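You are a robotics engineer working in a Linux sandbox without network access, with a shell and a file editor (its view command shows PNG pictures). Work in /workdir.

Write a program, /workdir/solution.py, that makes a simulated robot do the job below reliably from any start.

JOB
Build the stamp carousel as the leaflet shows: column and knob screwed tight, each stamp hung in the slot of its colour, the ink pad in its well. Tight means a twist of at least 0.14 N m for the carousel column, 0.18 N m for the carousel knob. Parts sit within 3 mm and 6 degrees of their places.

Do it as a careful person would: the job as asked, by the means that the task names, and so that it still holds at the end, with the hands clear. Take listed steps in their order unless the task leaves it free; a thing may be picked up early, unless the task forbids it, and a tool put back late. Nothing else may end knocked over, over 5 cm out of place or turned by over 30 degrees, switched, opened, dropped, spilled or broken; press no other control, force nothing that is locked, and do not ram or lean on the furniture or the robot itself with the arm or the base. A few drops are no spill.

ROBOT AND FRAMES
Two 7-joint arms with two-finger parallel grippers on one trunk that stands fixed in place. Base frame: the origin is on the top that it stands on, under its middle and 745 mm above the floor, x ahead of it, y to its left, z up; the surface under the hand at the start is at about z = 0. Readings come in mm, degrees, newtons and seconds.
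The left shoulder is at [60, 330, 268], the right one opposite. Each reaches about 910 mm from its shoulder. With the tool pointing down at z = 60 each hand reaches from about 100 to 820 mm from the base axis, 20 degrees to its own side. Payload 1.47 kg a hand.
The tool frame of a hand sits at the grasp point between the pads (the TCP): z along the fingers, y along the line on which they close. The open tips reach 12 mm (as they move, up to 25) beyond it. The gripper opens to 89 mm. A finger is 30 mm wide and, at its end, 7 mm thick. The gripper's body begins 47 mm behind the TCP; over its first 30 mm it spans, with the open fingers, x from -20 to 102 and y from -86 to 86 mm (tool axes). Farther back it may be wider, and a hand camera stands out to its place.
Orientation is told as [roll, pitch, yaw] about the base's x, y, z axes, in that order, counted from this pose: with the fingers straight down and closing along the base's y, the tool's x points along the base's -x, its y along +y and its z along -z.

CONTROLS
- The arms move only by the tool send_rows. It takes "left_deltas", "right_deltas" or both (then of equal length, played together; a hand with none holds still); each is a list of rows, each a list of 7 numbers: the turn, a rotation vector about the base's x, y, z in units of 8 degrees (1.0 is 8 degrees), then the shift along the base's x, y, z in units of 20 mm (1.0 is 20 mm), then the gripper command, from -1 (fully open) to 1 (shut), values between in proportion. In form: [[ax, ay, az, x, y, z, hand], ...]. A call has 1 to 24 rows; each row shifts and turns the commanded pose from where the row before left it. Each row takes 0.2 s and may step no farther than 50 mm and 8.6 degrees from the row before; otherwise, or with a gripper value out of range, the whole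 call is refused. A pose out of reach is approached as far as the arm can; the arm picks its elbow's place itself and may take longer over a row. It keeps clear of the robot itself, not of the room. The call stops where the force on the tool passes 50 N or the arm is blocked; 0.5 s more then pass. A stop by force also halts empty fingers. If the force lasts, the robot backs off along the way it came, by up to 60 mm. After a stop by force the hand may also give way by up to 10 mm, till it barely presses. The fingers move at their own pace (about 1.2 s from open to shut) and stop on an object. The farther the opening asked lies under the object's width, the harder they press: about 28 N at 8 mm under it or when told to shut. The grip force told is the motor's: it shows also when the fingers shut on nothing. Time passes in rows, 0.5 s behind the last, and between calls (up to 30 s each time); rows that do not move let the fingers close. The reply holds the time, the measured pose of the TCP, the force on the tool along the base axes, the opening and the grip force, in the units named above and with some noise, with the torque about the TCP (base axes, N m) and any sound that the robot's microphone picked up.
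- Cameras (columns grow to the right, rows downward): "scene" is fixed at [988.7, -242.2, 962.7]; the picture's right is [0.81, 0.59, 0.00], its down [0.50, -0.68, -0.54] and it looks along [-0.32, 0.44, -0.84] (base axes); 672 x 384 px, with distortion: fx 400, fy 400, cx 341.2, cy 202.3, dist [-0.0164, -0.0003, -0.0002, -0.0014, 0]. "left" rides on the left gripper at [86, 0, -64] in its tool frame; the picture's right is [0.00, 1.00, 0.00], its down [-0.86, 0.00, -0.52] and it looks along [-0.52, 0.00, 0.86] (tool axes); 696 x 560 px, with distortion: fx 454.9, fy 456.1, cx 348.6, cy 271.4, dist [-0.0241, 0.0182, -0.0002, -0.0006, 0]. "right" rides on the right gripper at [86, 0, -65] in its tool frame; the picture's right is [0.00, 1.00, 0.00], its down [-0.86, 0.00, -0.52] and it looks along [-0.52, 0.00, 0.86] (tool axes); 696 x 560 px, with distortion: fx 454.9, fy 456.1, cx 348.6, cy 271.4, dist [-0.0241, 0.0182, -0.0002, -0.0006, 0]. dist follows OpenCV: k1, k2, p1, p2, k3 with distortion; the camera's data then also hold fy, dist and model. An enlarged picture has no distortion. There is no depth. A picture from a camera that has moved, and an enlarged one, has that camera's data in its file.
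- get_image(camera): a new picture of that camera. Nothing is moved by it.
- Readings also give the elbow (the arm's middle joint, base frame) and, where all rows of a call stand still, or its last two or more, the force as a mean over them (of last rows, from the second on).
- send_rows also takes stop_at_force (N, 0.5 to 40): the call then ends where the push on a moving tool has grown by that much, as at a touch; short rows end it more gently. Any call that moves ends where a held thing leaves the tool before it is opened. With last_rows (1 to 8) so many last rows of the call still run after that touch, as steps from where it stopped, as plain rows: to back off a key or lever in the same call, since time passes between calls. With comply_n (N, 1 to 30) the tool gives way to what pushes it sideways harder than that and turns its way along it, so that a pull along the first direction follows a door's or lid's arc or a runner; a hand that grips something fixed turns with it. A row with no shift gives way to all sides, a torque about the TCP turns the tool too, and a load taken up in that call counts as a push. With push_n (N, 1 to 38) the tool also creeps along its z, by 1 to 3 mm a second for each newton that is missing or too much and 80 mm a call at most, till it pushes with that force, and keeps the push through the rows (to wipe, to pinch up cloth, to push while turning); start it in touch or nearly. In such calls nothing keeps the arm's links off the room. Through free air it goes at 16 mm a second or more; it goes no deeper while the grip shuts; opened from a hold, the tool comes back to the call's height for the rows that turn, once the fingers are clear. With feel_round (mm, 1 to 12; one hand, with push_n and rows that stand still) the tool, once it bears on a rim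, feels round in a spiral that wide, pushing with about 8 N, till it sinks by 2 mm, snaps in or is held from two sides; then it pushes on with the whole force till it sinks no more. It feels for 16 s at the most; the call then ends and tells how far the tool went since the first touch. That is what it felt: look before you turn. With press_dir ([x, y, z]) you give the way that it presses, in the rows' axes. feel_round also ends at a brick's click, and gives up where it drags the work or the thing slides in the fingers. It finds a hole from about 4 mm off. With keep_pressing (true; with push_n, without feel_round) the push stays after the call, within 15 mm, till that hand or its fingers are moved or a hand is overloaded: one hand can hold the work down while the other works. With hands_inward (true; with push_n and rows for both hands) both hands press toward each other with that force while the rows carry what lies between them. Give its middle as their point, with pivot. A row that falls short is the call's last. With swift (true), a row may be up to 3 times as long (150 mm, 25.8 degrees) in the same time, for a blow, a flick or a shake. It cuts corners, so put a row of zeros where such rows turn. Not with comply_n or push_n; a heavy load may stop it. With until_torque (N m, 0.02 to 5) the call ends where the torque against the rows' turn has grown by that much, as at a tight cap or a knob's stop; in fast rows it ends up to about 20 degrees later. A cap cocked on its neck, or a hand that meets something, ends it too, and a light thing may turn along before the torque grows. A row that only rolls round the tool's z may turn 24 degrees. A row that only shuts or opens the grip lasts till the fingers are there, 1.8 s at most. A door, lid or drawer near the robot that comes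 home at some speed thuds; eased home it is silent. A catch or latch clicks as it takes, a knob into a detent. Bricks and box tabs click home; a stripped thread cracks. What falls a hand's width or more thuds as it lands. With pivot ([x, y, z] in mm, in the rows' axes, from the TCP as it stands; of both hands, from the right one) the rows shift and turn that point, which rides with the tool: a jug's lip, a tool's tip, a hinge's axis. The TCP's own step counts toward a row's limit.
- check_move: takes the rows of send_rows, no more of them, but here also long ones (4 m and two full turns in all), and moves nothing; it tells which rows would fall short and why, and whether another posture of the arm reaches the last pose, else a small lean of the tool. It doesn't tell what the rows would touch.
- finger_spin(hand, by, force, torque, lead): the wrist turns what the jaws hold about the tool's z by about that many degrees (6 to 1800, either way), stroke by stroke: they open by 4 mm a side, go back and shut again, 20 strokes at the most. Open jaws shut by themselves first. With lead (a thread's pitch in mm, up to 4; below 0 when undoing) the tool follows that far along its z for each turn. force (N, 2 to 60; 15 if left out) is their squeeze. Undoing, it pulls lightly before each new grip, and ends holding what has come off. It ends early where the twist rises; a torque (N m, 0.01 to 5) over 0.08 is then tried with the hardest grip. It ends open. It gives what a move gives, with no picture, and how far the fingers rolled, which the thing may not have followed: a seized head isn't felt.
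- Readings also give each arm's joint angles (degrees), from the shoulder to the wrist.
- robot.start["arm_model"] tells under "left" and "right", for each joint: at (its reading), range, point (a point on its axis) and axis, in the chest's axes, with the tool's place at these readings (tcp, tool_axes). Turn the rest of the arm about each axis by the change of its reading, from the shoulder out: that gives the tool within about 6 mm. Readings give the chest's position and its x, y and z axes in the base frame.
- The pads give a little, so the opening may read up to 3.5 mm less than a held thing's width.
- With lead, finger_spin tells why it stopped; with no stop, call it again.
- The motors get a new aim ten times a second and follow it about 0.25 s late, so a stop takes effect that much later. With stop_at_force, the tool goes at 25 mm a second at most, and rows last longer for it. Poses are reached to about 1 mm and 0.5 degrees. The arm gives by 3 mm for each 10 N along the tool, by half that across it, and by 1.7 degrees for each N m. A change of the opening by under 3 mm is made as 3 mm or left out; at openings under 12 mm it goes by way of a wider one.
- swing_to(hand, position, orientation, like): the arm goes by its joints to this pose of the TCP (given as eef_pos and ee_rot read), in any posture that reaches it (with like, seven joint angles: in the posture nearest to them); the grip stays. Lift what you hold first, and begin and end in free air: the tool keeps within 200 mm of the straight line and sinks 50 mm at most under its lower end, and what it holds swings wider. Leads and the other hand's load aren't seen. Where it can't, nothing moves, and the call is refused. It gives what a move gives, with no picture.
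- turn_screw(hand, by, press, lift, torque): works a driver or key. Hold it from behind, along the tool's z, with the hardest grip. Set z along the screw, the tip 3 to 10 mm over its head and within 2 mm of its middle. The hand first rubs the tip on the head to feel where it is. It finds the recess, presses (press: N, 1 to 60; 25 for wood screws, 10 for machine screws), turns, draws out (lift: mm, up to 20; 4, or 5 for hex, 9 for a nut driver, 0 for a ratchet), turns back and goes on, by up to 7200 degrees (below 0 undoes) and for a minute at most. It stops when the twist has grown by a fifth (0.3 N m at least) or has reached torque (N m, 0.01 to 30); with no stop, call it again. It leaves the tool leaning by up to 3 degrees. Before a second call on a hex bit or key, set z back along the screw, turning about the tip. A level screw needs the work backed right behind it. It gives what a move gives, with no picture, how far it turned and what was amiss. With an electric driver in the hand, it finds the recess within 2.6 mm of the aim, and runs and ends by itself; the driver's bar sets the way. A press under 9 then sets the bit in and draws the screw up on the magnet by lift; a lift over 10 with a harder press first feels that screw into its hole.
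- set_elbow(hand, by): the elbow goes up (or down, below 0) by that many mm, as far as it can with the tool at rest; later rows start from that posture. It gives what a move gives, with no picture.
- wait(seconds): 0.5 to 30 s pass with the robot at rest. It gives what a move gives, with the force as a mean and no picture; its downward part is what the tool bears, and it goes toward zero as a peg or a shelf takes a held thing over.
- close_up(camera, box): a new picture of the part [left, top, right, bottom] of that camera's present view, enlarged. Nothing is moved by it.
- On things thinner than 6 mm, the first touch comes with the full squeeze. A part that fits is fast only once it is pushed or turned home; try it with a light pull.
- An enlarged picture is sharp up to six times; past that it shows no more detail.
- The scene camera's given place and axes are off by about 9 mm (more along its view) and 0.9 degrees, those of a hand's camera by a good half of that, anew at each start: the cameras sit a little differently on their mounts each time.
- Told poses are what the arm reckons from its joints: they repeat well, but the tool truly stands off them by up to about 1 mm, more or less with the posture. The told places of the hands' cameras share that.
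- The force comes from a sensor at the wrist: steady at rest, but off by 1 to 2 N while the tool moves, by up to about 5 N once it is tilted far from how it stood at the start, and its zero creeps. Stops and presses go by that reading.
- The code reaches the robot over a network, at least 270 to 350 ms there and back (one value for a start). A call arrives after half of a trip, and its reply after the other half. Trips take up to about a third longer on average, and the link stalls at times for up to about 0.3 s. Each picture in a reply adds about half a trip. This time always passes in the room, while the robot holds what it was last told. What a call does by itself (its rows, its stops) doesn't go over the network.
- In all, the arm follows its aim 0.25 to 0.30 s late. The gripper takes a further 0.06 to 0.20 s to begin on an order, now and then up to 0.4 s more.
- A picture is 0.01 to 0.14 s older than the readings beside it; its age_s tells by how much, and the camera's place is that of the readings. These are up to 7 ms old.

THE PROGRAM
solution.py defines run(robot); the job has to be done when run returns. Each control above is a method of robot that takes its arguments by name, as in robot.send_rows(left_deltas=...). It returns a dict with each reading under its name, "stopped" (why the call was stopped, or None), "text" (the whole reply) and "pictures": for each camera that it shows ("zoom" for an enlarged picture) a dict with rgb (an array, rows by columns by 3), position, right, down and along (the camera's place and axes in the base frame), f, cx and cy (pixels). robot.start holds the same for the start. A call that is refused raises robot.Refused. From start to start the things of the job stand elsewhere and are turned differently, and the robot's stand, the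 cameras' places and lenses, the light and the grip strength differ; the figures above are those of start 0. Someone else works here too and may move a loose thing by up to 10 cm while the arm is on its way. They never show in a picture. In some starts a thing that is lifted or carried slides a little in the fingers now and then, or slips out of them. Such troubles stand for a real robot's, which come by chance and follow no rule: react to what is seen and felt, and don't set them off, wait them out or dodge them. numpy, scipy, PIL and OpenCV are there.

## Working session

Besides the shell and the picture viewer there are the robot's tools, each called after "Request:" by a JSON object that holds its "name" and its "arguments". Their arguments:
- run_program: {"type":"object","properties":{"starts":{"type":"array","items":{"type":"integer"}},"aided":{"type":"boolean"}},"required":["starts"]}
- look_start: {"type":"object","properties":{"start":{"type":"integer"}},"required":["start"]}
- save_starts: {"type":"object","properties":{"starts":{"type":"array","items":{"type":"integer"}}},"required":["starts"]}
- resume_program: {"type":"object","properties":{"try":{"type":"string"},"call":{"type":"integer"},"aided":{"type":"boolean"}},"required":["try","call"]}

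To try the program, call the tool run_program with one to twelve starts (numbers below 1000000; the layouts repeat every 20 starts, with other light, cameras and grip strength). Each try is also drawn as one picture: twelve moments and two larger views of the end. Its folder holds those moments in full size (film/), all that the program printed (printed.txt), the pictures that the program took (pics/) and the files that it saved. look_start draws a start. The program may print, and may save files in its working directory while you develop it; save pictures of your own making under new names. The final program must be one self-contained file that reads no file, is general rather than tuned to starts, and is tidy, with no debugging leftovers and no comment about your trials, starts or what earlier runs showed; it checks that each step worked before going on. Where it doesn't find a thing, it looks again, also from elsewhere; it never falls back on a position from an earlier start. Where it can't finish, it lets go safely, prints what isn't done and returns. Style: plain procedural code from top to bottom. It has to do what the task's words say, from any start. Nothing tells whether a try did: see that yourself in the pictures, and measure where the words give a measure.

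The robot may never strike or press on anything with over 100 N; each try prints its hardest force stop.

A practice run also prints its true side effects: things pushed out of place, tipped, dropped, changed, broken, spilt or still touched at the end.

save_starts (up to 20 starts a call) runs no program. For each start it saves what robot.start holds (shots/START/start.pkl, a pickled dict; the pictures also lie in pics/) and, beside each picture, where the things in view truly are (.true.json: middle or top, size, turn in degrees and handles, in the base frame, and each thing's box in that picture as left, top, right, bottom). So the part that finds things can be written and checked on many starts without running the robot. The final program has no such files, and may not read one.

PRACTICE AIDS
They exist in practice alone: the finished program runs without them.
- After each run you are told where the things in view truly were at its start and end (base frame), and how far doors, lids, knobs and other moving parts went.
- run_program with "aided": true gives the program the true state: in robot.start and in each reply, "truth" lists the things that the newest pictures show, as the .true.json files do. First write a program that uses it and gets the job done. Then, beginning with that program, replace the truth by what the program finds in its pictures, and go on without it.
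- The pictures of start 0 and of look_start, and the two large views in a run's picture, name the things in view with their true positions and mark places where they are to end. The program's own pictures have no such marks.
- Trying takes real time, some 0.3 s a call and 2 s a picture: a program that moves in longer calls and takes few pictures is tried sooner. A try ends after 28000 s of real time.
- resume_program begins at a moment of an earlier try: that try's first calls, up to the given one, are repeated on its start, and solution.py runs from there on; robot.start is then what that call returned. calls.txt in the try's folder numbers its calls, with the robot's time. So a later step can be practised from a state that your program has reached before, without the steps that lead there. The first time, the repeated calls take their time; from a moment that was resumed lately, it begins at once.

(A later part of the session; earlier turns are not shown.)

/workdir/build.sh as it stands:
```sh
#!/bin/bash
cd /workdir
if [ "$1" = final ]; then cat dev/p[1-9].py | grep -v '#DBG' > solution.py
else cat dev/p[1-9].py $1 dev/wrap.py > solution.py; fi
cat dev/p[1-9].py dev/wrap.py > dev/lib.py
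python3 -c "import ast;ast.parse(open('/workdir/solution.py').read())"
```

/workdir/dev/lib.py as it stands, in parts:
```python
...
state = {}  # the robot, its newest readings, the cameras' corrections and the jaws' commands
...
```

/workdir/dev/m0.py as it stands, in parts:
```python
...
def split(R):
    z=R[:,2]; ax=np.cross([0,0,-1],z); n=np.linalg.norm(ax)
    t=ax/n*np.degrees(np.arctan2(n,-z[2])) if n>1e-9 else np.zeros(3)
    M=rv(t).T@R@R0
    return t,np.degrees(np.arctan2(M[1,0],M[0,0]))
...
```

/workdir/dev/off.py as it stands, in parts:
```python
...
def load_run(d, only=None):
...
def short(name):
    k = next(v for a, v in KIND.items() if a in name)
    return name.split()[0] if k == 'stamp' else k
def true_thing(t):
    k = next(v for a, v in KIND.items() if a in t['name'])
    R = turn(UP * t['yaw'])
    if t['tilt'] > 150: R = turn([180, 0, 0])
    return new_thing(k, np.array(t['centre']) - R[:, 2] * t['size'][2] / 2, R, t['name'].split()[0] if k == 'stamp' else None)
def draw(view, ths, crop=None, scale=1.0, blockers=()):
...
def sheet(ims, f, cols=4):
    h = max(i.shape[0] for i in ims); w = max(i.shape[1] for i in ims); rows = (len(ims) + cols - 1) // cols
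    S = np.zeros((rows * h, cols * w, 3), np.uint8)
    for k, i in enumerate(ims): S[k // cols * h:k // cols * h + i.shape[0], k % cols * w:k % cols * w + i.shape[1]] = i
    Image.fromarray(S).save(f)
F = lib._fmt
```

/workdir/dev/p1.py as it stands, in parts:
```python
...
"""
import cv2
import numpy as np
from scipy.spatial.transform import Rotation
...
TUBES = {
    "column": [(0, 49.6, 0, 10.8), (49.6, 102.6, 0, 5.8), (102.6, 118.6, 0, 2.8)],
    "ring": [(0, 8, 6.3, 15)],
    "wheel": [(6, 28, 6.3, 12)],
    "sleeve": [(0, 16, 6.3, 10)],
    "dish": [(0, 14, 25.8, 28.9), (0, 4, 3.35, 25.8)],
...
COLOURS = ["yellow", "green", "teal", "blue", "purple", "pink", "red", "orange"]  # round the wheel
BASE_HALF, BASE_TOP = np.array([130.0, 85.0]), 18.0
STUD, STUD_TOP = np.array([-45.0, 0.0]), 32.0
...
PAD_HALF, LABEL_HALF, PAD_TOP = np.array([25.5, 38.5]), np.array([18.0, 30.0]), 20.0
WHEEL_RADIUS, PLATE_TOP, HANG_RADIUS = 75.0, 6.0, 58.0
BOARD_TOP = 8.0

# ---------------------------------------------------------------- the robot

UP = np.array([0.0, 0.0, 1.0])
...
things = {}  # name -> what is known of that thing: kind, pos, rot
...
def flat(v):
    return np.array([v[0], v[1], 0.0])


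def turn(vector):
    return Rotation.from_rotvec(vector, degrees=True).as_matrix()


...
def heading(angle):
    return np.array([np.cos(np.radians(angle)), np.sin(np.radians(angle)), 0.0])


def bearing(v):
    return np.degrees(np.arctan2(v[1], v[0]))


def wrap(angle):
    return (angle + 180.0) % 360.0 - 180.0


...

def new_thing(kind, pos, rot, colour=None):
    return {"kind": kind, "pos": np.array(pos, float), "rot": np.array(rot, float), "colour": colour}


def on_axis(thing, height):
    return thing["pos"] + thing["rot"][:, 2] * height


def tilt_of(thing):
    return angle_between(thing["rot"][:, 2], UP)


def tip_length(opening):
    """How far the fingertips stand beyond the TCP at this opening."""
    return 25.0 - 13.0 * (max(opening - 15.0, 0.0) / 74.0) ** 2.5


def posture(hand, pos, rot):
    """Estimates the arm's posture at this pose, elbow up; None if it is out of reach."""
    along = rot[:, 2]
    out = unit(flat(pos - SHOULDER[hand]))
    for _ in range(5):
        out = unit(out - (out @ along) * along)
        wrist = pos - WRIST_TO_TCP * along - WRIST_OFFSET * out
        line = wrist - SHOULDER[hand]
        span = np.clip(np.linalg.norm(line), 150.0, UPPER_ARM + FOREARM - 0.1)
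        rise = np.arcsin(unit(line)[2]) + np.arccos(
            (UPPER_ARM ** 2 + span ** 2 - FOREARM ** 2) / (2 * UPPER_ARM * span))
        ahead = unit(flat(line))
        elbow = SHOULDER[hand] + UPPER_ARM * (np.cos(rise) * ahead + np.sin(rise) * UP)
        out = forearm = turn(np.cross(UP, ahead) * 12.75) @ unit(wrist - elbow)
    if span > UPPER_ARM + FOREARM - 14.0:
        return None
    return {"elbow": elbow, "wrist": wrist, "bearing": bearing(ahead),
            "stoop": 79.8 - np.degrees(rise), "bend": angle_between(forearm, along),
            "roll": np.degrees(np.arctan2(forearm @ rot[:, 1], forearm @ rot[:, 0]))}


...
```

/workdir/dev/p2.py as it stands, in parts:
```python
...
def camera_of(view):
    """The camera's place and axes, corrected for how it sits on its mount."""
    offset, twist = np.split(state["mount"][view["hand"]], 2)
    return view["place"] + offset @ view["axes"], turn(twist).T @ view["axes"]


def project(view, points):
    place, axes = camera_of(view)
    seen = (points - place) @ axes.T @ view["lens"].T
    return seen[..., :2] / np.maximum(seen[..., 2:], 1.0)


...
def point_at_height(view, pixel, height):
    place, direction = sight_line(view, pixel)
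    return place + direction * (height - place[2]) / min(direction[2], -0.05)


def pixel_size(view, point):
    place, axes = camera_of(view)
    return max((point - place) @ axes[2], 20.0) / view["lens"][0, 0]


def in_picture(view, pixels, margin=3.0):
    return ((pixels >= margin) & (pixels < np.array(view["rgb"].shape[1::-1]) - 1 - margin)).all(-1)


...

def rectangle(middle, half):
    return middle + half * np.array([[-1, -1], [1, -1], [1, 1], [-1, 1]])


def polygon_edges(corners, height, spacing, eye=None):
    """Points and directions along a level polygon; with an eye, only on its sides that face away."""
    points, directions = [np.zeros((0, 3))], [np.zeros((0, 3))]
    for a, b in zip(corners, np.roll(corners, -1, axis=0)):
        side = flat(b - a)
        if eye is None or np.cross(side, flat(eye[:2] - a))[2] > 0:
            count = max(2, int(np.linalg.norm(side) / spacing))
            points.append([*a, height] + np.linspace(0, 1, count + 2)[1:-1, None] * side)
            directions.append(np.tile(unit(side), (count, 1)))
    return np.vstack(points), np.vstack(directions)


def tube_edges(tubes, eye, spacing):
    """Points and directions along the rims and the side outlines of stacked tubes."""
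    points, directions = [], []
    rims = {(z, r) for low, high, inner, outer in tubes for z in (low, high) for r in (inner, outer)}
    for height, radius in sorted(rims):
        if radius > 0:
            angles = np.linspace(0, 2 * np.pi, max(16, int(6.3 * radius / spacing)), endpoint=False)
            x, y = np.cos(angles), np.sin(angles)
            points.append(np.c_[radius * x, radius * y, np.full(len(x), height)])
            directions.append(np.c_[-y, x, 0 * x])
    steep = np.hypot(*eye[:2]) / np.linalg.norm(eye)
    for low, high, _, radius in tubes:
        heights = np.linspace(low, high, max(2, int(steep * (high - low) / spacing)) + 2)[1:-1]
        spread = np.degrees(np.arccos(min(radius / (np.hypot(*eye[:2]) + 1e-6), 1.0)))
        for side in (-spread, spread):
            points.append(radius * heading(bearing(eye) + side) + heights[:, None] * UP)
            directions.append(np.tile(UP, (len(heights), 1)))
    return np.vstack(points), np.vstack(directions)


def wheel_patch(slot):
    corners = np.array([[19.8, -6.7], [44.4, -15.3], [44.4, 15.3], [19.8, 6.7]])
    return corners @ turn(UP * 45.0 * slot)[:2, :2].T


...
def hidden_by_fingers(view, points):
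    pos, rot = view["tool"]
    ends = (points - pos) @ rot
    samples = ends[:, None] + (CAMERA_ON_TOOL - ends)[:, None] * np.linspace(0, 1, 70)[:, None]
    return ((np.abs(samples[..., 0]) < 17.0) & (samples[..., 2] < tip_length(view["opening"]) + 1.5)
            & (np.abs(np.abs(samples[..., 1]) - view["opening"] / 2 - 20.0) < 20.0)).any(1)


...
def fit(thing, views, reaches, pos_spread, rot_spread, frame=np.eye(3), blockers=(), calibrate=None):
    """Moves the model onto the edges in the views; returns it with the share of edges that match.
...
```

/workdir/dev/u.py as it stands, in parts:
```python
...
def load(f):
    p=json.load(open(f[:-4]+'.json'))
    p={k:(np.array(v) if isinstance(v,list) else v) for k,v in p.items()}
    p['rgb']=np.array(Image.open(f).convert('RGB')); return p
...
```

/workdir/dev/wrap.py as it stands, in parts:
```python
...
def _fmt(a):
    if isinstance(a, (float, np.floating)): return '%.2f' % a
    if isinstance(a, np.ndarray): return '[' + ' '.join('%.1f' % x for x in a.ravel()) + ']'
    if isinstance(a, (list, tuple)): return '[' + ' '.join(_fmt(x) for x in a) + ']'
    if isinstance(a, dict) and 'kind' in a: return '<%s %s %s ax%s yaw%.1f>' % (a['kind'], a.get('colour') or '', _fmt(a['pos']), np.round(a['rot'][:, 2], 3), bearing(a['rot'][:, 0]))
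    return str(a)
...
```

```bash
cd /workdir && python3 - <<'E'
import pickle,numpy as np
s=pickle.load(open('shots/0/start.pkl','rb'))
for h in ('left','right'):
    m=s['arm_model'][h]
    print(h,m['range'])
E
cat runs/017_start19/out.txt | cut -c1-260 | tail -50
```

```text
left [[-175.0, 175.0], [-116.0, 118.0], [-175.0, 175.0], [-3.0, 181.0], [-175.0, 175.0], [-95.0, 178.0], [-175.0, 175.0]]
right [[-175.0, 175.0], [-116.0, 118.0], [-175.0, 175.0], [-3.0, 181.0], [-175.0, 175.0], [-95.0, 178.0], [-175.0, 175.0]]
187 485s move left [560.0 100.0 300.0] err [0.2 0.1 -0.5] j [12.2 14.8 14.7 87.1 -3.7 78.7 117.6] est [14.26 78.48 114.70]
188 485s TRUTH knob [570.00 -60.00 24.00] yaw -174.00 tilt 0 [8.00 40.00]
189 490s move left [570.0 -60.0 99.8] err [0.3 -0.7 0.6] j [14.6 46.1 33.1 78.3 -26.1 63.2 13.6] est [40.98 59.29 0.00]
191 491s seen <knob  [569.7 -59.2 7.7] ax[-0.01   0.004  1.   ] yaw-174.0> 0.89
192 493s move left [569.2 -59.0 49.5] err [-0.3 -0.5 -0.1] j [15.4 49.7 31.1 80.5 -27.7 57.5 14.8] est [44.82 53.28 -0.03]
193 495s open 27.60 [[-0.5 0.4 -0.1] [-0.1 -0.1 0.0] [568.9 -59.3 49.5] 27.60]
196 498s held <knob  [0.6 -0.6 41.8] ax[-0.012  0.004 -1.   ] yaw136.7> -> <knob  [0.8 0.1 40.9] ax[-0.015  0.01  -1.   ] yaw136.6> 0.87
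197 503s move left [594.0 273.3 193.9] err [0.2 0.5 0.0] j [-18.1 15.7 26.7 104.8 -8.1 61.0 5.5] est [14.38 60.99 -0.01]
199 504s <column  [594.4 272.8 18.0] ax[-0.  0.  1.] yaw0.0> 0.65 <dish  [594.7 272.1 122.3] ax[-0. -0.  1.] yaw0.0> 0.92 <knob  [595.4 273.4 153.4] ax[-0.023 -0.009  1.   ] yaw-142.8>
201 508s    >> send_rows stopped in row 9 (left hand): the force on the tool changed by as much as was asked; the commanded pose now lies on the row's line, as far along as the tool got
201 508s knob down [594.8 272.5 131.6] [[-0.3 0.0 -0.3] [-0.0 -0.1 0.0] [593.7 272.6 172.5] 27.60]
202 508s TRUTH knob [595.00 272.00 147.00] yaw -143.00 tilt 0 [131.00 163.00]
203 526s    >> send_rows the left tool went since the first touch: [-0.2, 0.2, -0.2]
203 526s feel [594.8 272.7 131.4] [[0.5 -0.7 6.9] [0.1 -0.1 0.0] [593.6 272.7 172.3] 27.60]
204 526s TRUTH knob [595.00 272.00 147.00] yaw -144.00 tilt 0 [131.00 163.00]
205 569s    >> finger_spin fingers rolled: 720.0 | strokes: 5
205 569s spin [[-0.4 -0.1 -0.3] [0.0 -0.0 0.0] [595.0 272.8 170.8] 41.20]
206 569s TRUTH knob [595.00 272.00 145.00] yaw -137.00 tilt 0 [129.00 161.00]
206 569s TRUTH column [595.00 272.00 78.00] yaw 39.00 tilt 0 [18.00 137.00]
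207 630s    >> finger_spin fingers rolled: 720.0 | strokes: 6
207 630s spin [[-0.4 0.8 0.0] [-0.1 -0.1 0.0] [594.7 272.8 170.0] 41.60]
208 630s TRUTH knob [595.00 272.00 143.00] yaw -137.00 tilt 0 [127.00 159.00]
208 630s TRUTH column [595.00 272.00 78.00] yaw 39.00 tilt 0 [18.00 137.00]
209 683s    >> finger_spin fingers rolled: 720.0 | strokes: 6
209 683s spin [[-0.5 0.9 0.1] [-0.2 -0.1 0.0] [594.7 272.2 169.1] 41.60]
210 683s TRUTH knob [595.00 272.00 141.00] yaw -137.00 tilt 0 [125.00 157.00]
210 683s TRUTH column [595.00 272.00 78.00] yaw 39.00 tilt 0 [18.00 137.00]
212 687s 0 [-18.0 -5.0 9.0] 175.29 27.20 -140.00 39.00
213 689s 1 [-15.0 5.0 17.0] 172.49 27.20 -142.00 39.00
214 691s 2 [-16.0 -5.0 18.0] 169.59 27.20 -145.00 39.00
215 693s 3 [-15.0 -7.0 21.0] 166.49 27.20 -149.00 39.00
216 694s 4 [-13.0 -2.0 25.0] 163.59 27.20 -151.00 39.00
217 696s 5 [-8.0 -3.0 26.0] 160.80 27.60 -153.00 39.00
218 698s 6 [-10.0 -1.0 28.0] 157.60 27.60 -154.00 39.00
219 700s 7 [-6.0 -4.0 27.0] 154.69 27.60 -156.00 39.00
221 703s real 454.58 cpu 0.51
```

```bash
cd /workdir && python3 - <<'E'
import pickle,numpy as np
for i in range(0,20,2):
    s=pickle.load(open('shots/%d/start.pkl'%i,'rb'))
    print(i,s['chest position'],s['chest axes'][0],s['left_eef_pos'],s['left_ee_rot'],s['right_eef_pos'],s['right_ee_rot'],s['pictures']['scene']['position'])
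E
cat > dev/p3.py <<'E'
# ---------------------------------------------------------------- colours

# Hue from, hue to, least and greatest saturation, least and greatest brightness.
SHADES = {
    "red": (-10, 11, 0.58, 1, 50, 999), "orange": (12, 31, 0.72, 1, 70, 999),
    "yellow": (37, 58, 0.72, 1, 70, 999), "green": (100, 150, 0.42, 1, 35, 999),
    "teal": (158, 198, 0.47, 1, 35, 999), "blue": (206, 240, 0.47, 1, 35, 999),
    "purple": (252, 298, 0.38, 1, 35, 999), "pink": (318, 356, 0.28, 0.7, 75, 999),
    "brass": (20, 54, 0.7, 1, 45, 999), "steel": (0, 360, 0, 0.26, 70, 999),
    "wood": (22, 44, 0.3, 0.68, 45, 999), "slate": (70, 250, 0, 0.45, 12, 85),
    "paper": (0, 360, 0, 0.2, 75, 999),
}
# What a thing is first seen by: a shade, where that is on it, and its least and greatest length.
MARKS = {
    "base": [("slate", (0, 0, BASE_TOP), 235, 330)],
    "column": [("steel", (0, 0, 110), 4, 45), ("steel", (0, 0, 49.6), 8, 30)],
    "ring": [("brass", (0, 0, 4), 22, 48)],
    "wheel": [("teal", (0, 33, PLATE_TOP), 18, 45), ("pink", (-23, -23, PLATE_TOP), 18, 45)],
    "sleeve": [("brass", (0, 0, 8), 15, 45)],
    "dish": [("rim", (0, 0, 14), 0, 99)],
    "knob": [("brass", (0, 0, 23), 20, 65)],
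    "stamp": [(None, (0, 0, 49), 15, 50)],
    "pad": [("blue", (0, 0, PAD_TOP), 45, 95)],
}
FALLEN_TILTS = {"column": [92], "sleeve": [90], "knob": [180, 78], "stamp": [94, 47]}
GRID = np.stack(np.meshgrid(np.arange(220.0, 900.0, 2.0), np.arange(-420.0, 920.0, 2.0), indexing="ij"), -1)


def shade_mask(view, shade):
    if "hsv" not in view:
        view["hsv"] = cv2.cvtColor(cv2.GaussianBlur(view["rgb"], (0, 0), 0.8), cv2.COLOR_RGB2HSV)
    if shade not in view:
        first, last, dull, vivid, dark, bright = SHADES[shade]
        hue, saturation, value = cv2.split(view["hsv"])
        view[shade] = (((hue - first) % 360 <= last - first) & (saturation >= dull) & (saturation <= vivid)
                       & (value >= dark) & (value <= bright)).astype(np.uint8)
    return view[shade]


def painted_parts(thing):
    """The thing's parts of a sure shade, as (shade, convex pieces)."""
    kind = thing["kind"]
    if kind == "base":
        return [("slate", [prism(rectangle(0, BASE_HALF), 0, BASE_TOP)])]
    if kind == "pad":
        return [("blue", [prism(rectangle(0, LABEL_HALF), PAD_TOP, PAD_TOP)])]
    if kind == "wheel":
        return [(colour, [prism(wheel_patch(slot), PLATE_TOP, PLATE_TOP)]) for slot, colour in enumerate(COLOURS)]
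    if kind == "stamp":
        return [(thing["name"].split()[0], pieces(kind)[-1:])]
    return [("brass", pieces(kind))] if kind in ("ring", "sleeve", "knob") else []


def silhouette(view, thing, convex_pieces):
    mask = np.zeros(view["rgb"].shape[:2], np.uint8)
    place, axes = camera_of(view)
    for corners in convex_pieces:
        corners = thing["pos"] + corners @ thing["rot"].T
        if ((corners - place) @ axes[2]).min() > 5.0:
            cv2.fillConvexPoly(mask, cv2.convexHull((project(view, corners) * 4).astype(np.int32)), 1, shift=2)
    return mask


def grown(mask, pixels):
    return cv2.dilate(mask, np.ones((2 * int(pixels) + 1,) * 2, np.uint8))


def colour_match(thing, view):
    """How well the thing's painted parts fill patches of their shade (1 at best)."""
    scores = []
    for shade, convex_pieces in painted_parts(thing):
        inside = silhouette(view, thing, convex_pieces)
        left, top, width, height = cv2.boundingRect(inside)
        rim = int(4.0 / pixel_size(view, thing["pos"])) + 1
        box = np.s_[max(top - rim, 0):top + height + rim, max(left - rim, 0):left + width + rim]
        inside, seen = inside[box], shade_mask(view, shade)[box]
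        scores.append((inside & seen).sum() / (1.0 + (inside | (seen & grown(inside, rim))).sum()))
    return float(np.mean(scores)) if scores else 0.75


# ---------------------------------------------------------------- finding things

def from_above(view, image, height):
    """The image as it falls on the table's grid at this height."""
    pixels = project(view, np.dstack([GRID, np.full(GRID.shape[:2], height)]))
    return cv2.remap(image, pixels.astype(np.float32), None, cv2.INTER_LINEAR)


def contrast(view, blur):
    level = cv2.GaussianBlur(np.log(view["rgb"] + 15.0), (0, 0), blur)
    return np.sqrt((cv2.Sobel(level, -1, 1, 0) ** 2 + cv2.Sobel(level, -1, 0, 1) ** 2).sum(2)) / 8.0


def covered(view, names):
    """The pixels that the fingers and the named things take up."""
    pos, rot = view["tool"]
    mask = silhouette(view, {"pos": pos, "rot": rot},
                      [prism(rectangle(middle[:2], half[:2]), middle[2] - half[2], middle[2] + half[2])
                       for middle, half in zip(*hand_boxes(view["opening"]))][:8])
    for name in names:
        mask |= silhouette(view, things[name], pieces(things[name]["kind"]))
    return grown(mask, 3)


def sightings(view, shade, shortest, longest, height, taken):
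    """Patches of a shade and length outside the taken pixels, as (pixel, bearing of the long side)."""
    if shade == "rim":
        distance = np.hypot(*np.mgrid[-40:41:2, -40:41:2])
        ring, around = np.abs(distance - 27.5) < 2.5, np.abs(distance - 37.0) < 2.5
        edges = from_above(view, np.minimum(contrast(view, 1.0) / 0.04, 1.0) * (1 - taken), height)
        answer = cv2.filter2D(edges, -1, ring / ring.sum() - around / around.sum())
        peaks = (answer > 0.25) & (answer == cv2.dilate(answer, np.ones((21, 21))))
        return [(project(view, np.array([*point, height])), 0.0) for point in GRID[peaks]]
    mask = cv2.morphologyEx(shade_mask(view, shade) & (1 - taken), cv2.MORPH_CLOSE, np.ones((3, 3)))
    mask = cv2.morphologyEx(mask, cv2.MORPH_OPEN, np.ones((3, 3) if longest < 200 else (9, 9)))
    found = []
    for contour in cv2.findContours(mask, cv2.RETR_EXTERNAL, cv2.CHAIN_APPROX_SIMPLE)[0]:
        outline = np.array([point_at_height(view, p[0], height)[:2] for p in cv2.convexHull(contour)])
        middle, sides, angle = cv2.minAreaRect(outline.astype(np.float32))
        if shortest <= max(sides) <= longest and min(sides) > 0.4 * shortest:
            found.append((project(view, np.array([*middle, height])), angle + 90.0 * (sides[1] > sides[0])))
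    return found


def guesses(name, view, tilts, taken):
    """Poses in which the thing, resting at one of these tilts, would explain a patch in the view."""
    kind = name.split()[-1]
    for shade, mark, shortest, longest in MARKS[kind]:
        for pixel, angle in sightings(view, shade or name.split()[0], shortest, longest, mark[2], taken):
            group = []
            for tilt in tilts:
                yaws = ({"base": [angle, angle + 180], "pad": [angle + 90]}.get(kind, [0])
                        if tilt % 180 == 0 and kind != "wheel" else range(0, 360, 15))
                for yaw in yaws:
                    rot = turn(UP * yaw) @ turn([0, tilt, 0])
                    ground = 0.0 if kind == "base" else BOARD_TOP if kind == "ring" else BOARD_TOP / 2
                    height = ground - lowest(new_thing(name, np.zeros(3), rot)) + (rot @ mark)[2]
                    group.append(new_thing(name, point_at_height(view, pixel, height) - rot @ mark, rot))
            if 250.0 < group[0]["pos"][0] < 880.0 and abs(group[0]["pos"][1] - 250.0) < 650.0:
                yield group


def shows(view, thing):
    """Whether the thing's middle lies in the view, clear of the fingers."""
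    middle = thing["pos"] + thing["rot"] @ np.vstack(pieces(thing["kind"])).mean(0)
    return bool(in_picture(view, project(view, middle), 15.0 / pixel_size(view, middle))
                and not hidden_by_fingers(view, middle[None])[0])


def settle(thing, views, reaches=(6, 3, 1.5)):
    """Fits a thing that rests on the table or a board; returns it with a score (1 at best)."""
    if thing["kind"] == "base":
        thing, match = fit(thing, views, (20, 12, 6, 3, 1.5), (20, 20, 0.01), (0.01, 0.01, 6))
    else:
        lean = 6.0 if thing["kind"] in ("wheel", "dish", "pad") or 10 < tilt_of(thing) < 170 else 1.0
        thing, match = fit(thing, views, reaches, (6, 6, 4), (lean, lean, 8))
    return thing, match * (0.25 + np.mean([colour_match(thing, view) for view in views]))


def best_pose(name, views, tilts):
    """The pose of this thing that the views bear out best, with its score."""
    others = [other for other in things if other != name and (other != "base" or name == "wheel")]
    best = (None, 0.0)
    for view in views:
        for group in guesses(name, view, tilts, covered(view, others)):
            if best[1] > 0.6 and np.linalg.norm(flat(group[0]["pos"] - best[0]["pos"])) < 15.0:
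                continue
            if len(group) > 6:
                group = sorted(group, key=lambda guess: -settle(guess, [view], (4,))[1])[:3]
            for guess in group:
                thing, score = settle(guess, [view])
                if score > 0.3:
                    near = sorted((v for v in views if v is view or shows(v, thing)),
                                  key=lambda v: pixel_size(v, thing["pos"]))
                    best = max(best, settle(thing, near[:3], (4, 2, 1)), key=lambda result: result[1])
    return best
E
python3 - <<'E'
import re
p=open('/workdir/dev/p1.py').read()
p=p.replace('''def new_thing(kind, pos, rot, colour=None):
    return {"kind": kind, "pos": np.array(pos, float), "rot": np.array(rot, float), "colour": colour}
''','''def new_thing(name, pos, rot):
    return {"name": name, "kind": name.split()[-1], "pos": np.array(pos, float), "rot": np.array(rot, float)}
''')
p=p.replace('''def posture(hand, pos, rot):''','''def rectangle(middle, half):
    return middle + half * np.array([[-1, -1], [1, -1], [1, 1], [-1, 1]])


def prism(corners, low, high):
    return np.array([[x, y, z] for z in (low, high) for x, y in corners], float)


@functools.cache
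def pieces(kind):
    """The corners of the convex pieces that make up a thing, in its own frame."""
    circle = np.array([heading(angle)[:2] for angle in range(0, 360, 15)])
    if kind == "base":
        return [prism(rectangle(0, BASE_HALF), 0, BASE_TOP), prism(STUD + 4 * circle, BASE_TOP, STUD_TOP)]
    if kind == "pad":
        return [prism(rectangle(0, PAD_HALF), 0, PAD_TOP)]
    if kind == "leaflet":
        return [np.array([[x, y, z] for x, z in LEAFLET_PROFILE for y in (-LEAFLET_HALF, LEAFLET_HALF)])]
    plate = [prism(WHEEL_RADIUS * circle, 0, PLATE_TOP)] if kind == "wheel" else []
    return plate + [prism(outer * circle, low, high) for low, high, _, outer in TUBES[kind]]


def lowest(thing):
    return thing["pos"][2] + (np.vstack(pieces(thing["kind"])) @ thing["rot"][2]).min()


def hand_boxes(opening):
    """The hand as boxes in the tool frame, fingers first: their middles and half sizes."""
    tip, face = tip_length(opening), opening / 2
    finger = [(-15.5, 15.5, face, face + 7, tip - 9, tip), (-15.5, 15.5, face, face + 14, -49, tip - 9),
              (-13, 13, face, face + 30, -60, tip - 40), (-8, 8, face, face + 51, -85, tip - 55)]
    bounds = finger + [(x0, x1, -y1, -y0, z0, z1) for x0, x1, y0, y1, z0, z1 in finger]
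    bounds += [(-22, 28, -52, 52, -80, -47), (-57, 40, -53, 53, -180, -80),
               (20, 109, -15, 15, -130, -66), (-48, 48, -48, 48, -292, -180)]
    bounds = np.array(bounds, float).reshape(-1, 3, 2)
    return bounds.mean(2), np.ptp(bounds, axis=2) / 2


def posture(hand, pos, rot):''')
p=p.replace('import cv2\n','import functools\n\nimport cv2\n')
p=p.replace('BOARD_TOP = 8.0\n','BOARD_TOP = 8.0\nLEAFLET_HALF, LEAFLET_PROFILE = 210.0, [(0.0, 0.0), (-150.0, 260.0), (-193.0, 0.0)]  # a wedge\n')
open('/workdir/dev/p1.py','w').write(p)
p=open('/workdir/dev/p2.py').read()
p=p.replace('''def rectangle(middle, half):
    return middle + half * np.array([[-1, -1], [1, -1], [1, 1], [-1, 1]])


''','')
open('/workdir/dev/p2.py','w').write(p)
p=open('/workdir/dev/wrap.py').read()
p=p.replace("""'<%s %s %s ax%s yaw%.1f>' % (a['kind'], a.get('colour') or '', _fmt(a['pos']), np.round(a['rot'][:, 2], 3), bearing(a['rot'][:, 0]))""","""'<%s %s t%.1f>%.0f y%.1f>' % (a['name'], _fmt(a['pos']), tilt_of(a), bearing(a['rot'][:, 2]), bearing(a['rot'][:, 0]))""")
open('/workdir/dev/wrap.py','w').write(p)
p=open('/workdir/dev/off.py').read()
p=p.replace("return name.split()[0] if k == 'stamp' else k","return name.split()[0] + ' stamp' if k == 'stamp' else k")
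p=p.replace("new_thing(k, np.array(t['centre']) - R[:, 2] * t['size'][2] / 2, R, t['name'].split()[0] if k == 'stamp' else None)","new_thing(short(t['name']), np.array(t['centre']) - R[:, 2] * t['size'][2] / 2, R)")
p+='''
LAY = pickle.load(open('/workdir/dev/layouts.pkl', 'rb'))
NAMES = ['base', 'wheel', 'pad'] + [c + ' stamp' for c in COLOURS] + ['knob', 'ring', 'sleeve', 'dish', 'column']
def err(th, t):
    c = th['pos'] + th['rot'][:, 2] * t['size'][2] / 2 if th['kind'] != 'stamp' else on_axis(th, 30)
    if th['kind'] == 'base': c = on_axis(th, 16)
    return c - t['centre'], tilt_of(th) - t['tilt']
'''
open('/workdir/dev/off.py','w').write(p)
E
./build.sh; python3 - <<'E'
import pickle
L=pickle.load(open('/workdir/dev/layouts.pkl','rb'))
print(L[10]['green'],L[10]['yellow'],L[10]['dish'],L[10]['pad'])
M=pickle.load(open('/workdir/dev/mount008.pkl','rb')); print(M[10])
E
```

```text
0 [-0.1, 0.2, 268.0] [1.0, 0.0, 0.0] [439.1, 429.8, 283.8] [0.1, -0.1, 0.0] [505.4, -44.1, 349.7] [-0.1, 0.0, 0.0] [ 988.7 -242.2  962.7]
2 [0.1, -0.1, 268.2] [1.0, 0.0, 0.0] [380.1, 515.8, 295.6] [0.0, 0.0, 0.0] [462.8, 11.7, 322.3] [0.0, 0.0, 0.0] [1389.3 -583.   909.1]
4 [-0.1, -0.0, 268.0] [1.0, 0.0, 0.0] [207.6, 702.0, 264.2] [0.0, 0.0, 0.0] [459.2, 55.8, 264.3] [0.0, 0.0, 0.0] [ 959.6 -272.7  977.8]
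6 [-0.1, -0.0, 268.2] [1.0, 0.0, 0.0] [358.2, 530.9, 319.3] [0.0, 0.1, -0.2] [457.3, 72.4, 248.4] [0.0, 0.0, 0.0] [1253.8 -279.4  746.8]
8 [-0.2, 0.0, 268.0] [1.0, 0.0, 0.0] [364.4, 520.2, 352.4] [0.0, -0.1, 0.0] [489.9, 54.0, 271.3] [0.0, -0.1, 0.0] [1056.5  701.3 1002.3]
10 [-0.0, 0.2, 267.8] [1.0, 0.0, 0.0] [407.2, 494.3, 275.3] [0.0, 0.1, 0.0] [387.5, 56.3, 343.1] [0.0, -0.2, 0.0] [ 963.6 -793.9  961.7]
12 [-0.1, 0.0, 268.1] [1.0, 0.0, 0.0] [391.1, 507.7, 313.7] [0.0, -0.1, 0.0] [462.3, -15.6, 271.7] [0.0, 0.0, 0.0] [1035.5  882.8  863.3]
14 [0.0, 0.0, 267.9] [1.0, 0.0, 0.0] [422.3, 481.6, 276.7] [0.0, 0.0, 0.0] [386.4, 65.3, 316.9] [0.0, 0.1, 0.0] [1058.6 -279.7  870.4]
16 [-0.1, -0.3, 268.0] [1.0, 0.0, 0.0] [429.8, 476.2, 260.2] [0.1, -0.3, -0.2] [462.8, -7.4, 311.9] [0.0, 0.0, 0.0] [1123.8 -464.   664.4]
18 [-0.0, -0.0, 267.9] [1.0, 0.0, 0.0] [423.0, 455.3, 294.7] [0.0, 0.0, 0.0] [388.9, 45.5, 339.2] [0.0, 0.0, 0.0] [1073.9  779.   855.8]
{'name': 'green office stamp', 'centre': [345.0, 480.0, 13.0], 'size': [28.0, 28.0, 60.0], 'yaw': -81.0, 'tilt': 94, 'foot_top_z': [-9.0, 34.0], 'box': [313, 0, 361, 107]} {'name': 'yellow office stamp', 'centre': [362.0, 543.0, 30.0], 'size': [28.0, 28.0, 60.0], 'yaw': -137.0, 'tilt': 47, 'foot_top_z': [-5.0, 64.0], 'box': [406, 40, 460, 132]} {'name': 'clip dish', 'centre': [707.0, -152.0, 12.0], 'size': [58.0, 58.0, 14.0], 'yaw': 68.0, 'tilt': 10, 'foot_top_z': [-2.0, 25.0]} {'name': 'blue ink pad tin', 'centre': [507.0, 686.0, 16.0], 'size': [51.0, 77.0, 20.0], 'yaw': -170.0, 'tilt': 9, 'foot_top_z': [0.0, 33.0], 'box': [534, 232, 639, 312]}
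{'left': array([-3.93992836, -4.51959302, -5.90661447,  0.25042863, -0.11963352,
       -0.54509699]), 'right': array([-0.08220495, -2.63574541, -8.50496206, -0.04725271, -0.12306597,
        0.39163419])}
```

```bash
cd /workdir && cat > dev/t12.py <<'E'
from off import *
import time
M=pickle.load(open('/workdir/dev/mount008.pkl','rb'))
for s in map(int,sys.argv[1:]):
    f='/tmp/w%d.pkl'%s
    if not os.path.exists(f):
        L,V,T=load_run('/workdir/runs/008_start%d'%s); V=[v for v in V if not v['zoom']]
        for v in V: v['rgb']=v['rgb'].astype(np.float16)
        pickle.dump(V,open(f,'wb'))
    V=pickle.load(open(f,'rb'))
    for v in V: v['rgb']=v['rgb'].astype(np.float32)
    state['mount']=M[s]; things.clear()
    W=[V[i] for i in (5,7,11,12,13,1,2)]
    print('start',s)
    for n in NAMES:
        t0=time.time(); th,sc=best_pose(n,W if n!='base' else V[4:7],[0]); t1=time.time()
        k=n.split()[-1]; th2,sc2=None,0
        if k in FALLEN_TILTS: th2,sc2=best_pose(n,W,FALLEN_TILTS[k])
        t=LAY[s][n.split()[0]]
        b=th if sc>=sc2-0.1 else th2
        e=err(b,t) if b else None
        print('  %-13s up %.2f fallen %.2f  err %s tilt %.0f  (%.1f %.1f s)'%(n,sc,sc2,F(e),t['tilt'],t1-t0,time.time()-t1))
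        if b: things[n]=b
E
cd dev && (python3 t12.py 10 > /tmp/o1 2>&1 & python3 t12.py 4 > /tmp/o2 2>&1; wait; cat /tmp/o1 /tmp/o2)
```

```text
start 10
  base          up 1.17 fallen 0.00  err [[-1.6 -0.1 0.0] 0.00] tilt 0  (0.2 0.0 s)
  wheel         up 1.00 fallen 0.00  err [[-0.6 -0.6 -0.1] 0.10] tilt 0  (4.1 0.0 s)
  pad           up 0.84 fallen 0.00  err [[-3.1 6.5 -7.3] 0.52] tilt 9  (0.0 0.0 s)
  yellow stamp  up 0.00 fallen 0.76  err [[-0.7 -0.7 2.5] -1.10] tilt 47  (0.2 3.2 s)
  green stamp   up 0.00 fallen 0.29  err [[-21.7 -585.9 17.3] -52.30] tilt 94  (0.5 4.2 s)
  teal stamp    up 0.00 fallen 0.63  err [[-0.9 0.7 -0.3] 0.01] tilt 94  (0.1 0.5 s)
  blue stamp    up 0.60 fallen 0.29  err [[-1.5 -0.3 -0.4] 1.10] tilt 0  (0.2 2.3 s)
  purple stamp  up 0.65 fallen 0.33  err [[-1.1 -0.9 0.0] 0.87] tilt 0  (0.1 0.9 s)
  pink stamp    up 0.83 fallen 0.28  err [[-1.1 -0.4 0.5] 0.47] tilt 0  (0.1 1.3 s)
  red stamp     up 0.50 fallen 0.31  err [[-0.5 -3.1 -4.8] 1.67] tilt 0  (0.2 2.4 s)
  orange stamp  up 0.83 fallen 0.45  err [[-0.9 -0.3 0.5] 0.72] tilt 0  (0.4 8.0 s)
  knob          up 0.71 fallen 0.38  err [[-0.3 0.3 -0.1] 0.50] tilt 0  (0.3 2.7 s)
  ring          up 0.48 fallen 0.00  err [[-0.0 -0.5 -6.9] 0.71] tilt 0  (0.3 0.0 s)
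  sleeve        up 0.48 fallen 0.41  err [[5.2 -0.1 -5.7] 0.25] tilt 0  (0.3 2.3 s)
  dish          up 0.44 fallen 0.00  err [[-451.2 328.8 -4.5] -3.66] tilt 10  (3.1 0.0 s)
  column        up 0.63 fallen 0.50  err [[0.1 0.3 0.2] 0.33] tilt 0  (0.9 5.5 s)
start 4
  base          up 1.16 fallen 0.00  err [[-0.2 0.5 0.0] 0.00] tilt 0  (0.2 0.0 s)
  wheel         up 1.01 fallen 0.00  err [[0.2 0.1 -0.1] 0.24] tilt 0  (2.4 0.0 s)
  pad           up 0.86 fallen 0.00  err [[-2.3 3.6 -6.3] 1.41] tilt 0  (0.0 0.0 s)
  yellow stamp  up 0.65 fallen 0.28  err [[0.2 1.1 -0.9] 1.75] tilt 0  (0.2 3.6 s)
  green stamp   up 0.66 fallen 0.25  err [[0.0 0.7 -0.4] 0.78] tilt 0  (0.6 5.4 s)
  teal stamp    up 0.47 fallen 0.31  err [[0.7 2.5 -4.8] 0.73] tilt 0  (0.1 1.0 s)
  blue stamp    up 0.00 fallen 0.66  err [[-0.5 0.5 0.7] -0.06] tilt 94  (0.2 1.5 s)
  purple stamp  up 0.59 fallen 0.22  err [[0.3 0.5 -0.5] 0.91] tilt 0  (0.2 1.4 s)
  pink stamp    up 0.76 fallen 0.32  err [[0.3 0.9 0.3] 0.87] tilt 0  (0.1 1.3 s)
  red stamp     up 0.75 fallen 0.32  err [[0.6 -0.0 0.4] 1.11] tilt 0  (0.1 1.5 s)
  orange stamp  up 0.85 fallen 0.40  err [[-0.1 0.9 -0.3] 0.44] tilt 0  (0.3 4.5 s)
  knob          up 0.36 fallen 0.83  err [[0.9 -0.8 0.3] -0.70] tilt 180  (0.4 2.1 s)
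  ring          up 0.44 fallen 0.00  err [[3.7 1.2 -3.9] 0.82] tilt 0  (0.2 0.0 s)
  sleeve        up 0.81 fallen 0.43  err [[0.3 0.4 0.4] 0.38] tilt 0  (0.2 1.6 s)
  dish          up 0.44 fallen 0.00  err [[-352.2 417.9 -3.4] 6.27] tilt 0  (2.8 0.0 s)
  column        up 0.68 fallen 0.50  err [[0.6 0.4 0.5] 0.31] tilt 0  (1.7 7.7 s)
```

```bash
cd /workdir && cat >> dev/off.py <<'E'
MOUNT = pickle.load(open('/workdir/dev/mount008.pkl', 'rb'))
def wide(s):
    f = '/tmp/w%d.pkl' % s
    if not os.path.exists(f):
        L, V, T = load_run('/workdir/runs/008_start%d' % s); V = [v for v in V if not v['zoom']]
        for v in V: v['rgb'] = v['rgb'].astype(np.float16)
        pickle.dump(V, open(f, 'wb'))
    V = pickle.load(open(f, 'rb'))
    for v in V: v['rgb'] = v['rgb'].astype(np.float32)
    state['mount'] = MOUNT[s]; things.clear()
    return V
def u8(x): return (255 * (np.clip(x, 0, 255) / 255.) ** 0.8).astype(np.uint8)
E
cat > dev/t13.py <<'E'
from off import *
ims=[]
for s in (10,4,16):
    V=wide(s); W=[V[i] for i in (4,5,6,7,8,11,12,13,1,2)]
    wood=0; paper=0; seen=0
    for v in W:
        free=1-covered(v,[])
        wood=wood+from_above(v,(shade_mask(v,'wood')&free).astype(np.float32),0)
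        paper=paper+from_above(v,(shade_mask(v,'paper')&free).astype(np.float32),0)
        seen=seen+from_above(v,free.astype(np.float32),0)
    ims.append(np.dstack([255*wood/(seen+.01),255*paper/(seen+.01),np.minimum(seen,1)*80]).astype(np.uint8))
    ims.append(u8(from_above(V[4],V[4]['rgb'],0)*.5+from_above(V[11],V[11]['rgb'],0)*.5))
sheet(ims,'/workdir/v/a.png',2)
E
cd dev && python3 t13.py
```

```text
(no output)
```

View /workdir/v/a.png

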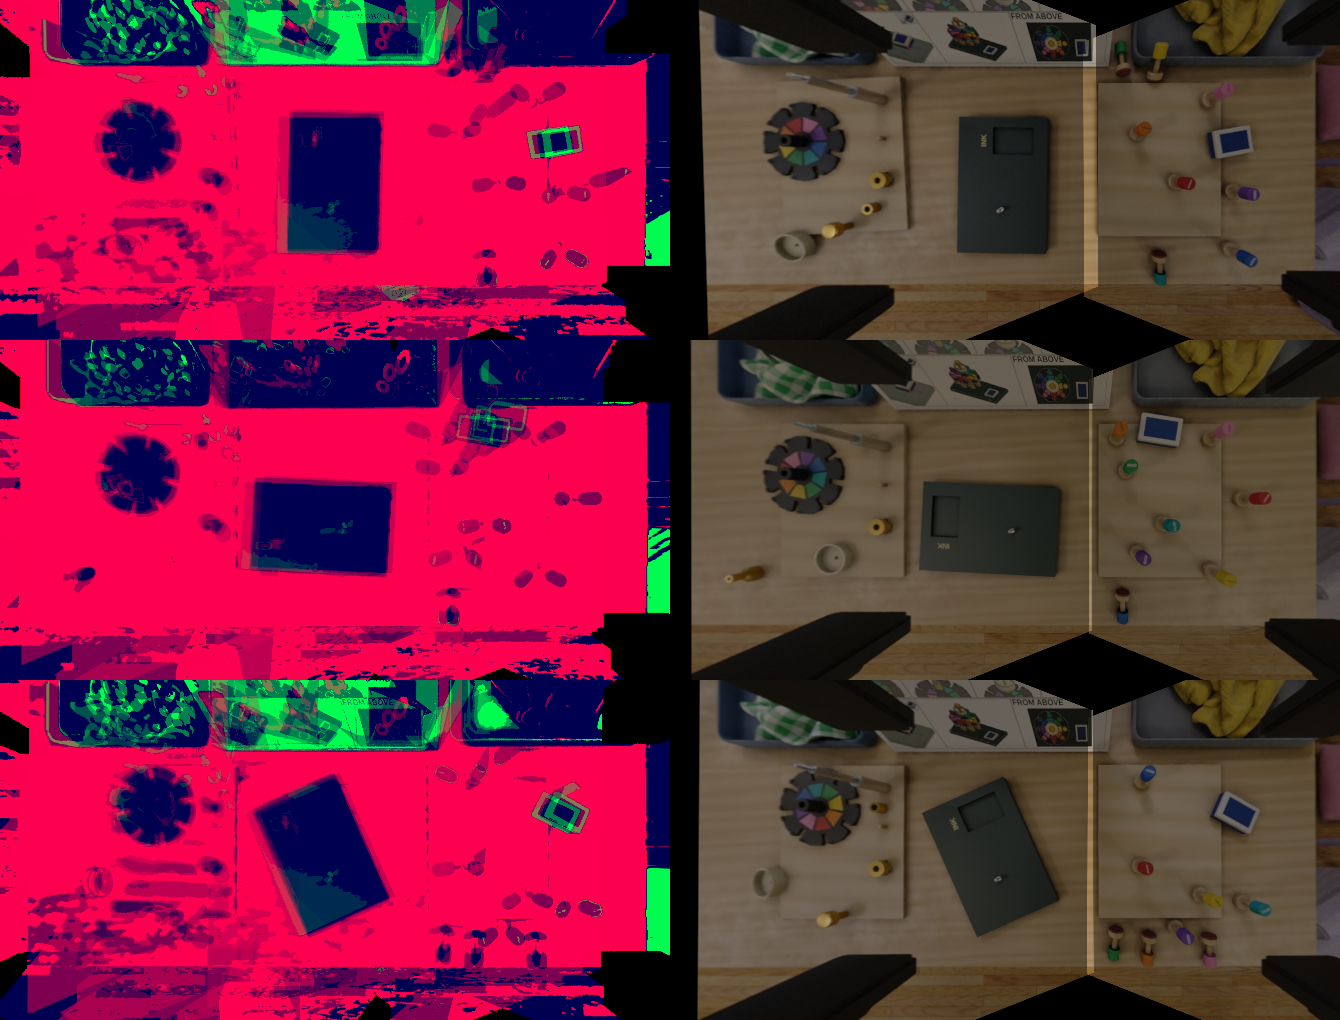

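```bash
cd /workdir && cat > dev/t13.py <<'E'
from off import *
ims=[]
for s in (1,2,4,8,10,13,16,19):
    V=wide(s); W=[V[i] for i in (4,5,6,7,8,11,12,13,1,2)]
    acc=0; seen=0
    for v in W:
        free=(1-covered(v,[])).astype(np.float32)
        acc=acc+from_above(v,v['rgb']*free[...,None],0); seen=seen+from_above(v,free,0)
    m=acc/(seen[...,None]+1e-3)
    ims.append(u8(m[:130]))
    hsv=cv2.cvtColor(m,cv2.COLOR_RGB2HSV)
    g=lambda x,y: np.round(hsv[int((x-220)/2),int((y+420)/2)-8:int((y+420)/2)+8].mean(0),2)
    print(s,[g(x,240) for x in (335,345,350)],'basket',g(335,680),g(335,-140))
sheet(ims,'/workdir/v/a.png',2)
E
cd dev && python3 t13.py
```

```text
1 [array([ 39.85,   0.22, 123.2 ], dtype=float32), array([ 37.23,   0.23, 147.11], dtype=float32), array([ 36.96,   0.24, 148.69], dtype=float32)] basket [40.15  0.25 25.19] [105.17   0.24  79.33]
2 [array([ 36.05,   0.21, 137.15], dtype=float32), array([ 35.17,   0.22, 148.75], dtype=float32), array([ 34.28,   0.26, 116.37], dtype=float32)] basket [46.49  0.19 42.59] [101.22   0.24  93.48]
4 [array([ 38.58,   0.25, 112.05], dtype=float32), array([ 36.85,   0.26, 128.32], dtype=float32), array([ 36.26,   0.26, 140.06], dtype=float32)] basket [152.33   0.18  32.11] [120.42   0.24  74.89]
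8 [array([ 34.98,   0.17, 129.07], dtype=float32), array([ 33.69,   0.18, 146.96], dtype=float32), array([ 33.72,   0.2 , 129.95], dtype=float32)] basket [188.98   0.2   28.29] [142.54   0.2   75.44]
10 [array([ 36.09,   0.19, 145.8 ], dtype=float32), array([ 34.79,   0.19, 152.75], dtype=float32), array([ 33.08,   0.27, 108.03], dtype=float32)] basket [1.8199e+02 6.0000e-02 6.1590e+01] [140.8    0.19  79.25]
13 [array([ 33.56,   0.26, 124.49], dtype=float32), array([ 33.04,   0.26, 136.75], dtype=float32), array([ 32.56,   0.26, 136.13], dtype=float32)] basket [100.28   0.31  27.38] [116.57   0.18  75.19]
16 [array([ 37.36,   0.18, 102.05], dtype=float32), array([ 33.51,   0.18, 132.05], dtype=float32), array([ 33.17,   0.19, 138.23], dtype=float32)] basket [31.9   0.61 23.12] [105.1    0.25 110.02]
19 [array([ 38.58,   0.22, 110.39], dtype=float32), array([ 35.41,   0.23, 141.51], dtype=float32), array([ 35.27,   0.23, 143.87], dtype=float32)] basket [42.64  0.51 78.49] [127.59   0.26  79.92]
```

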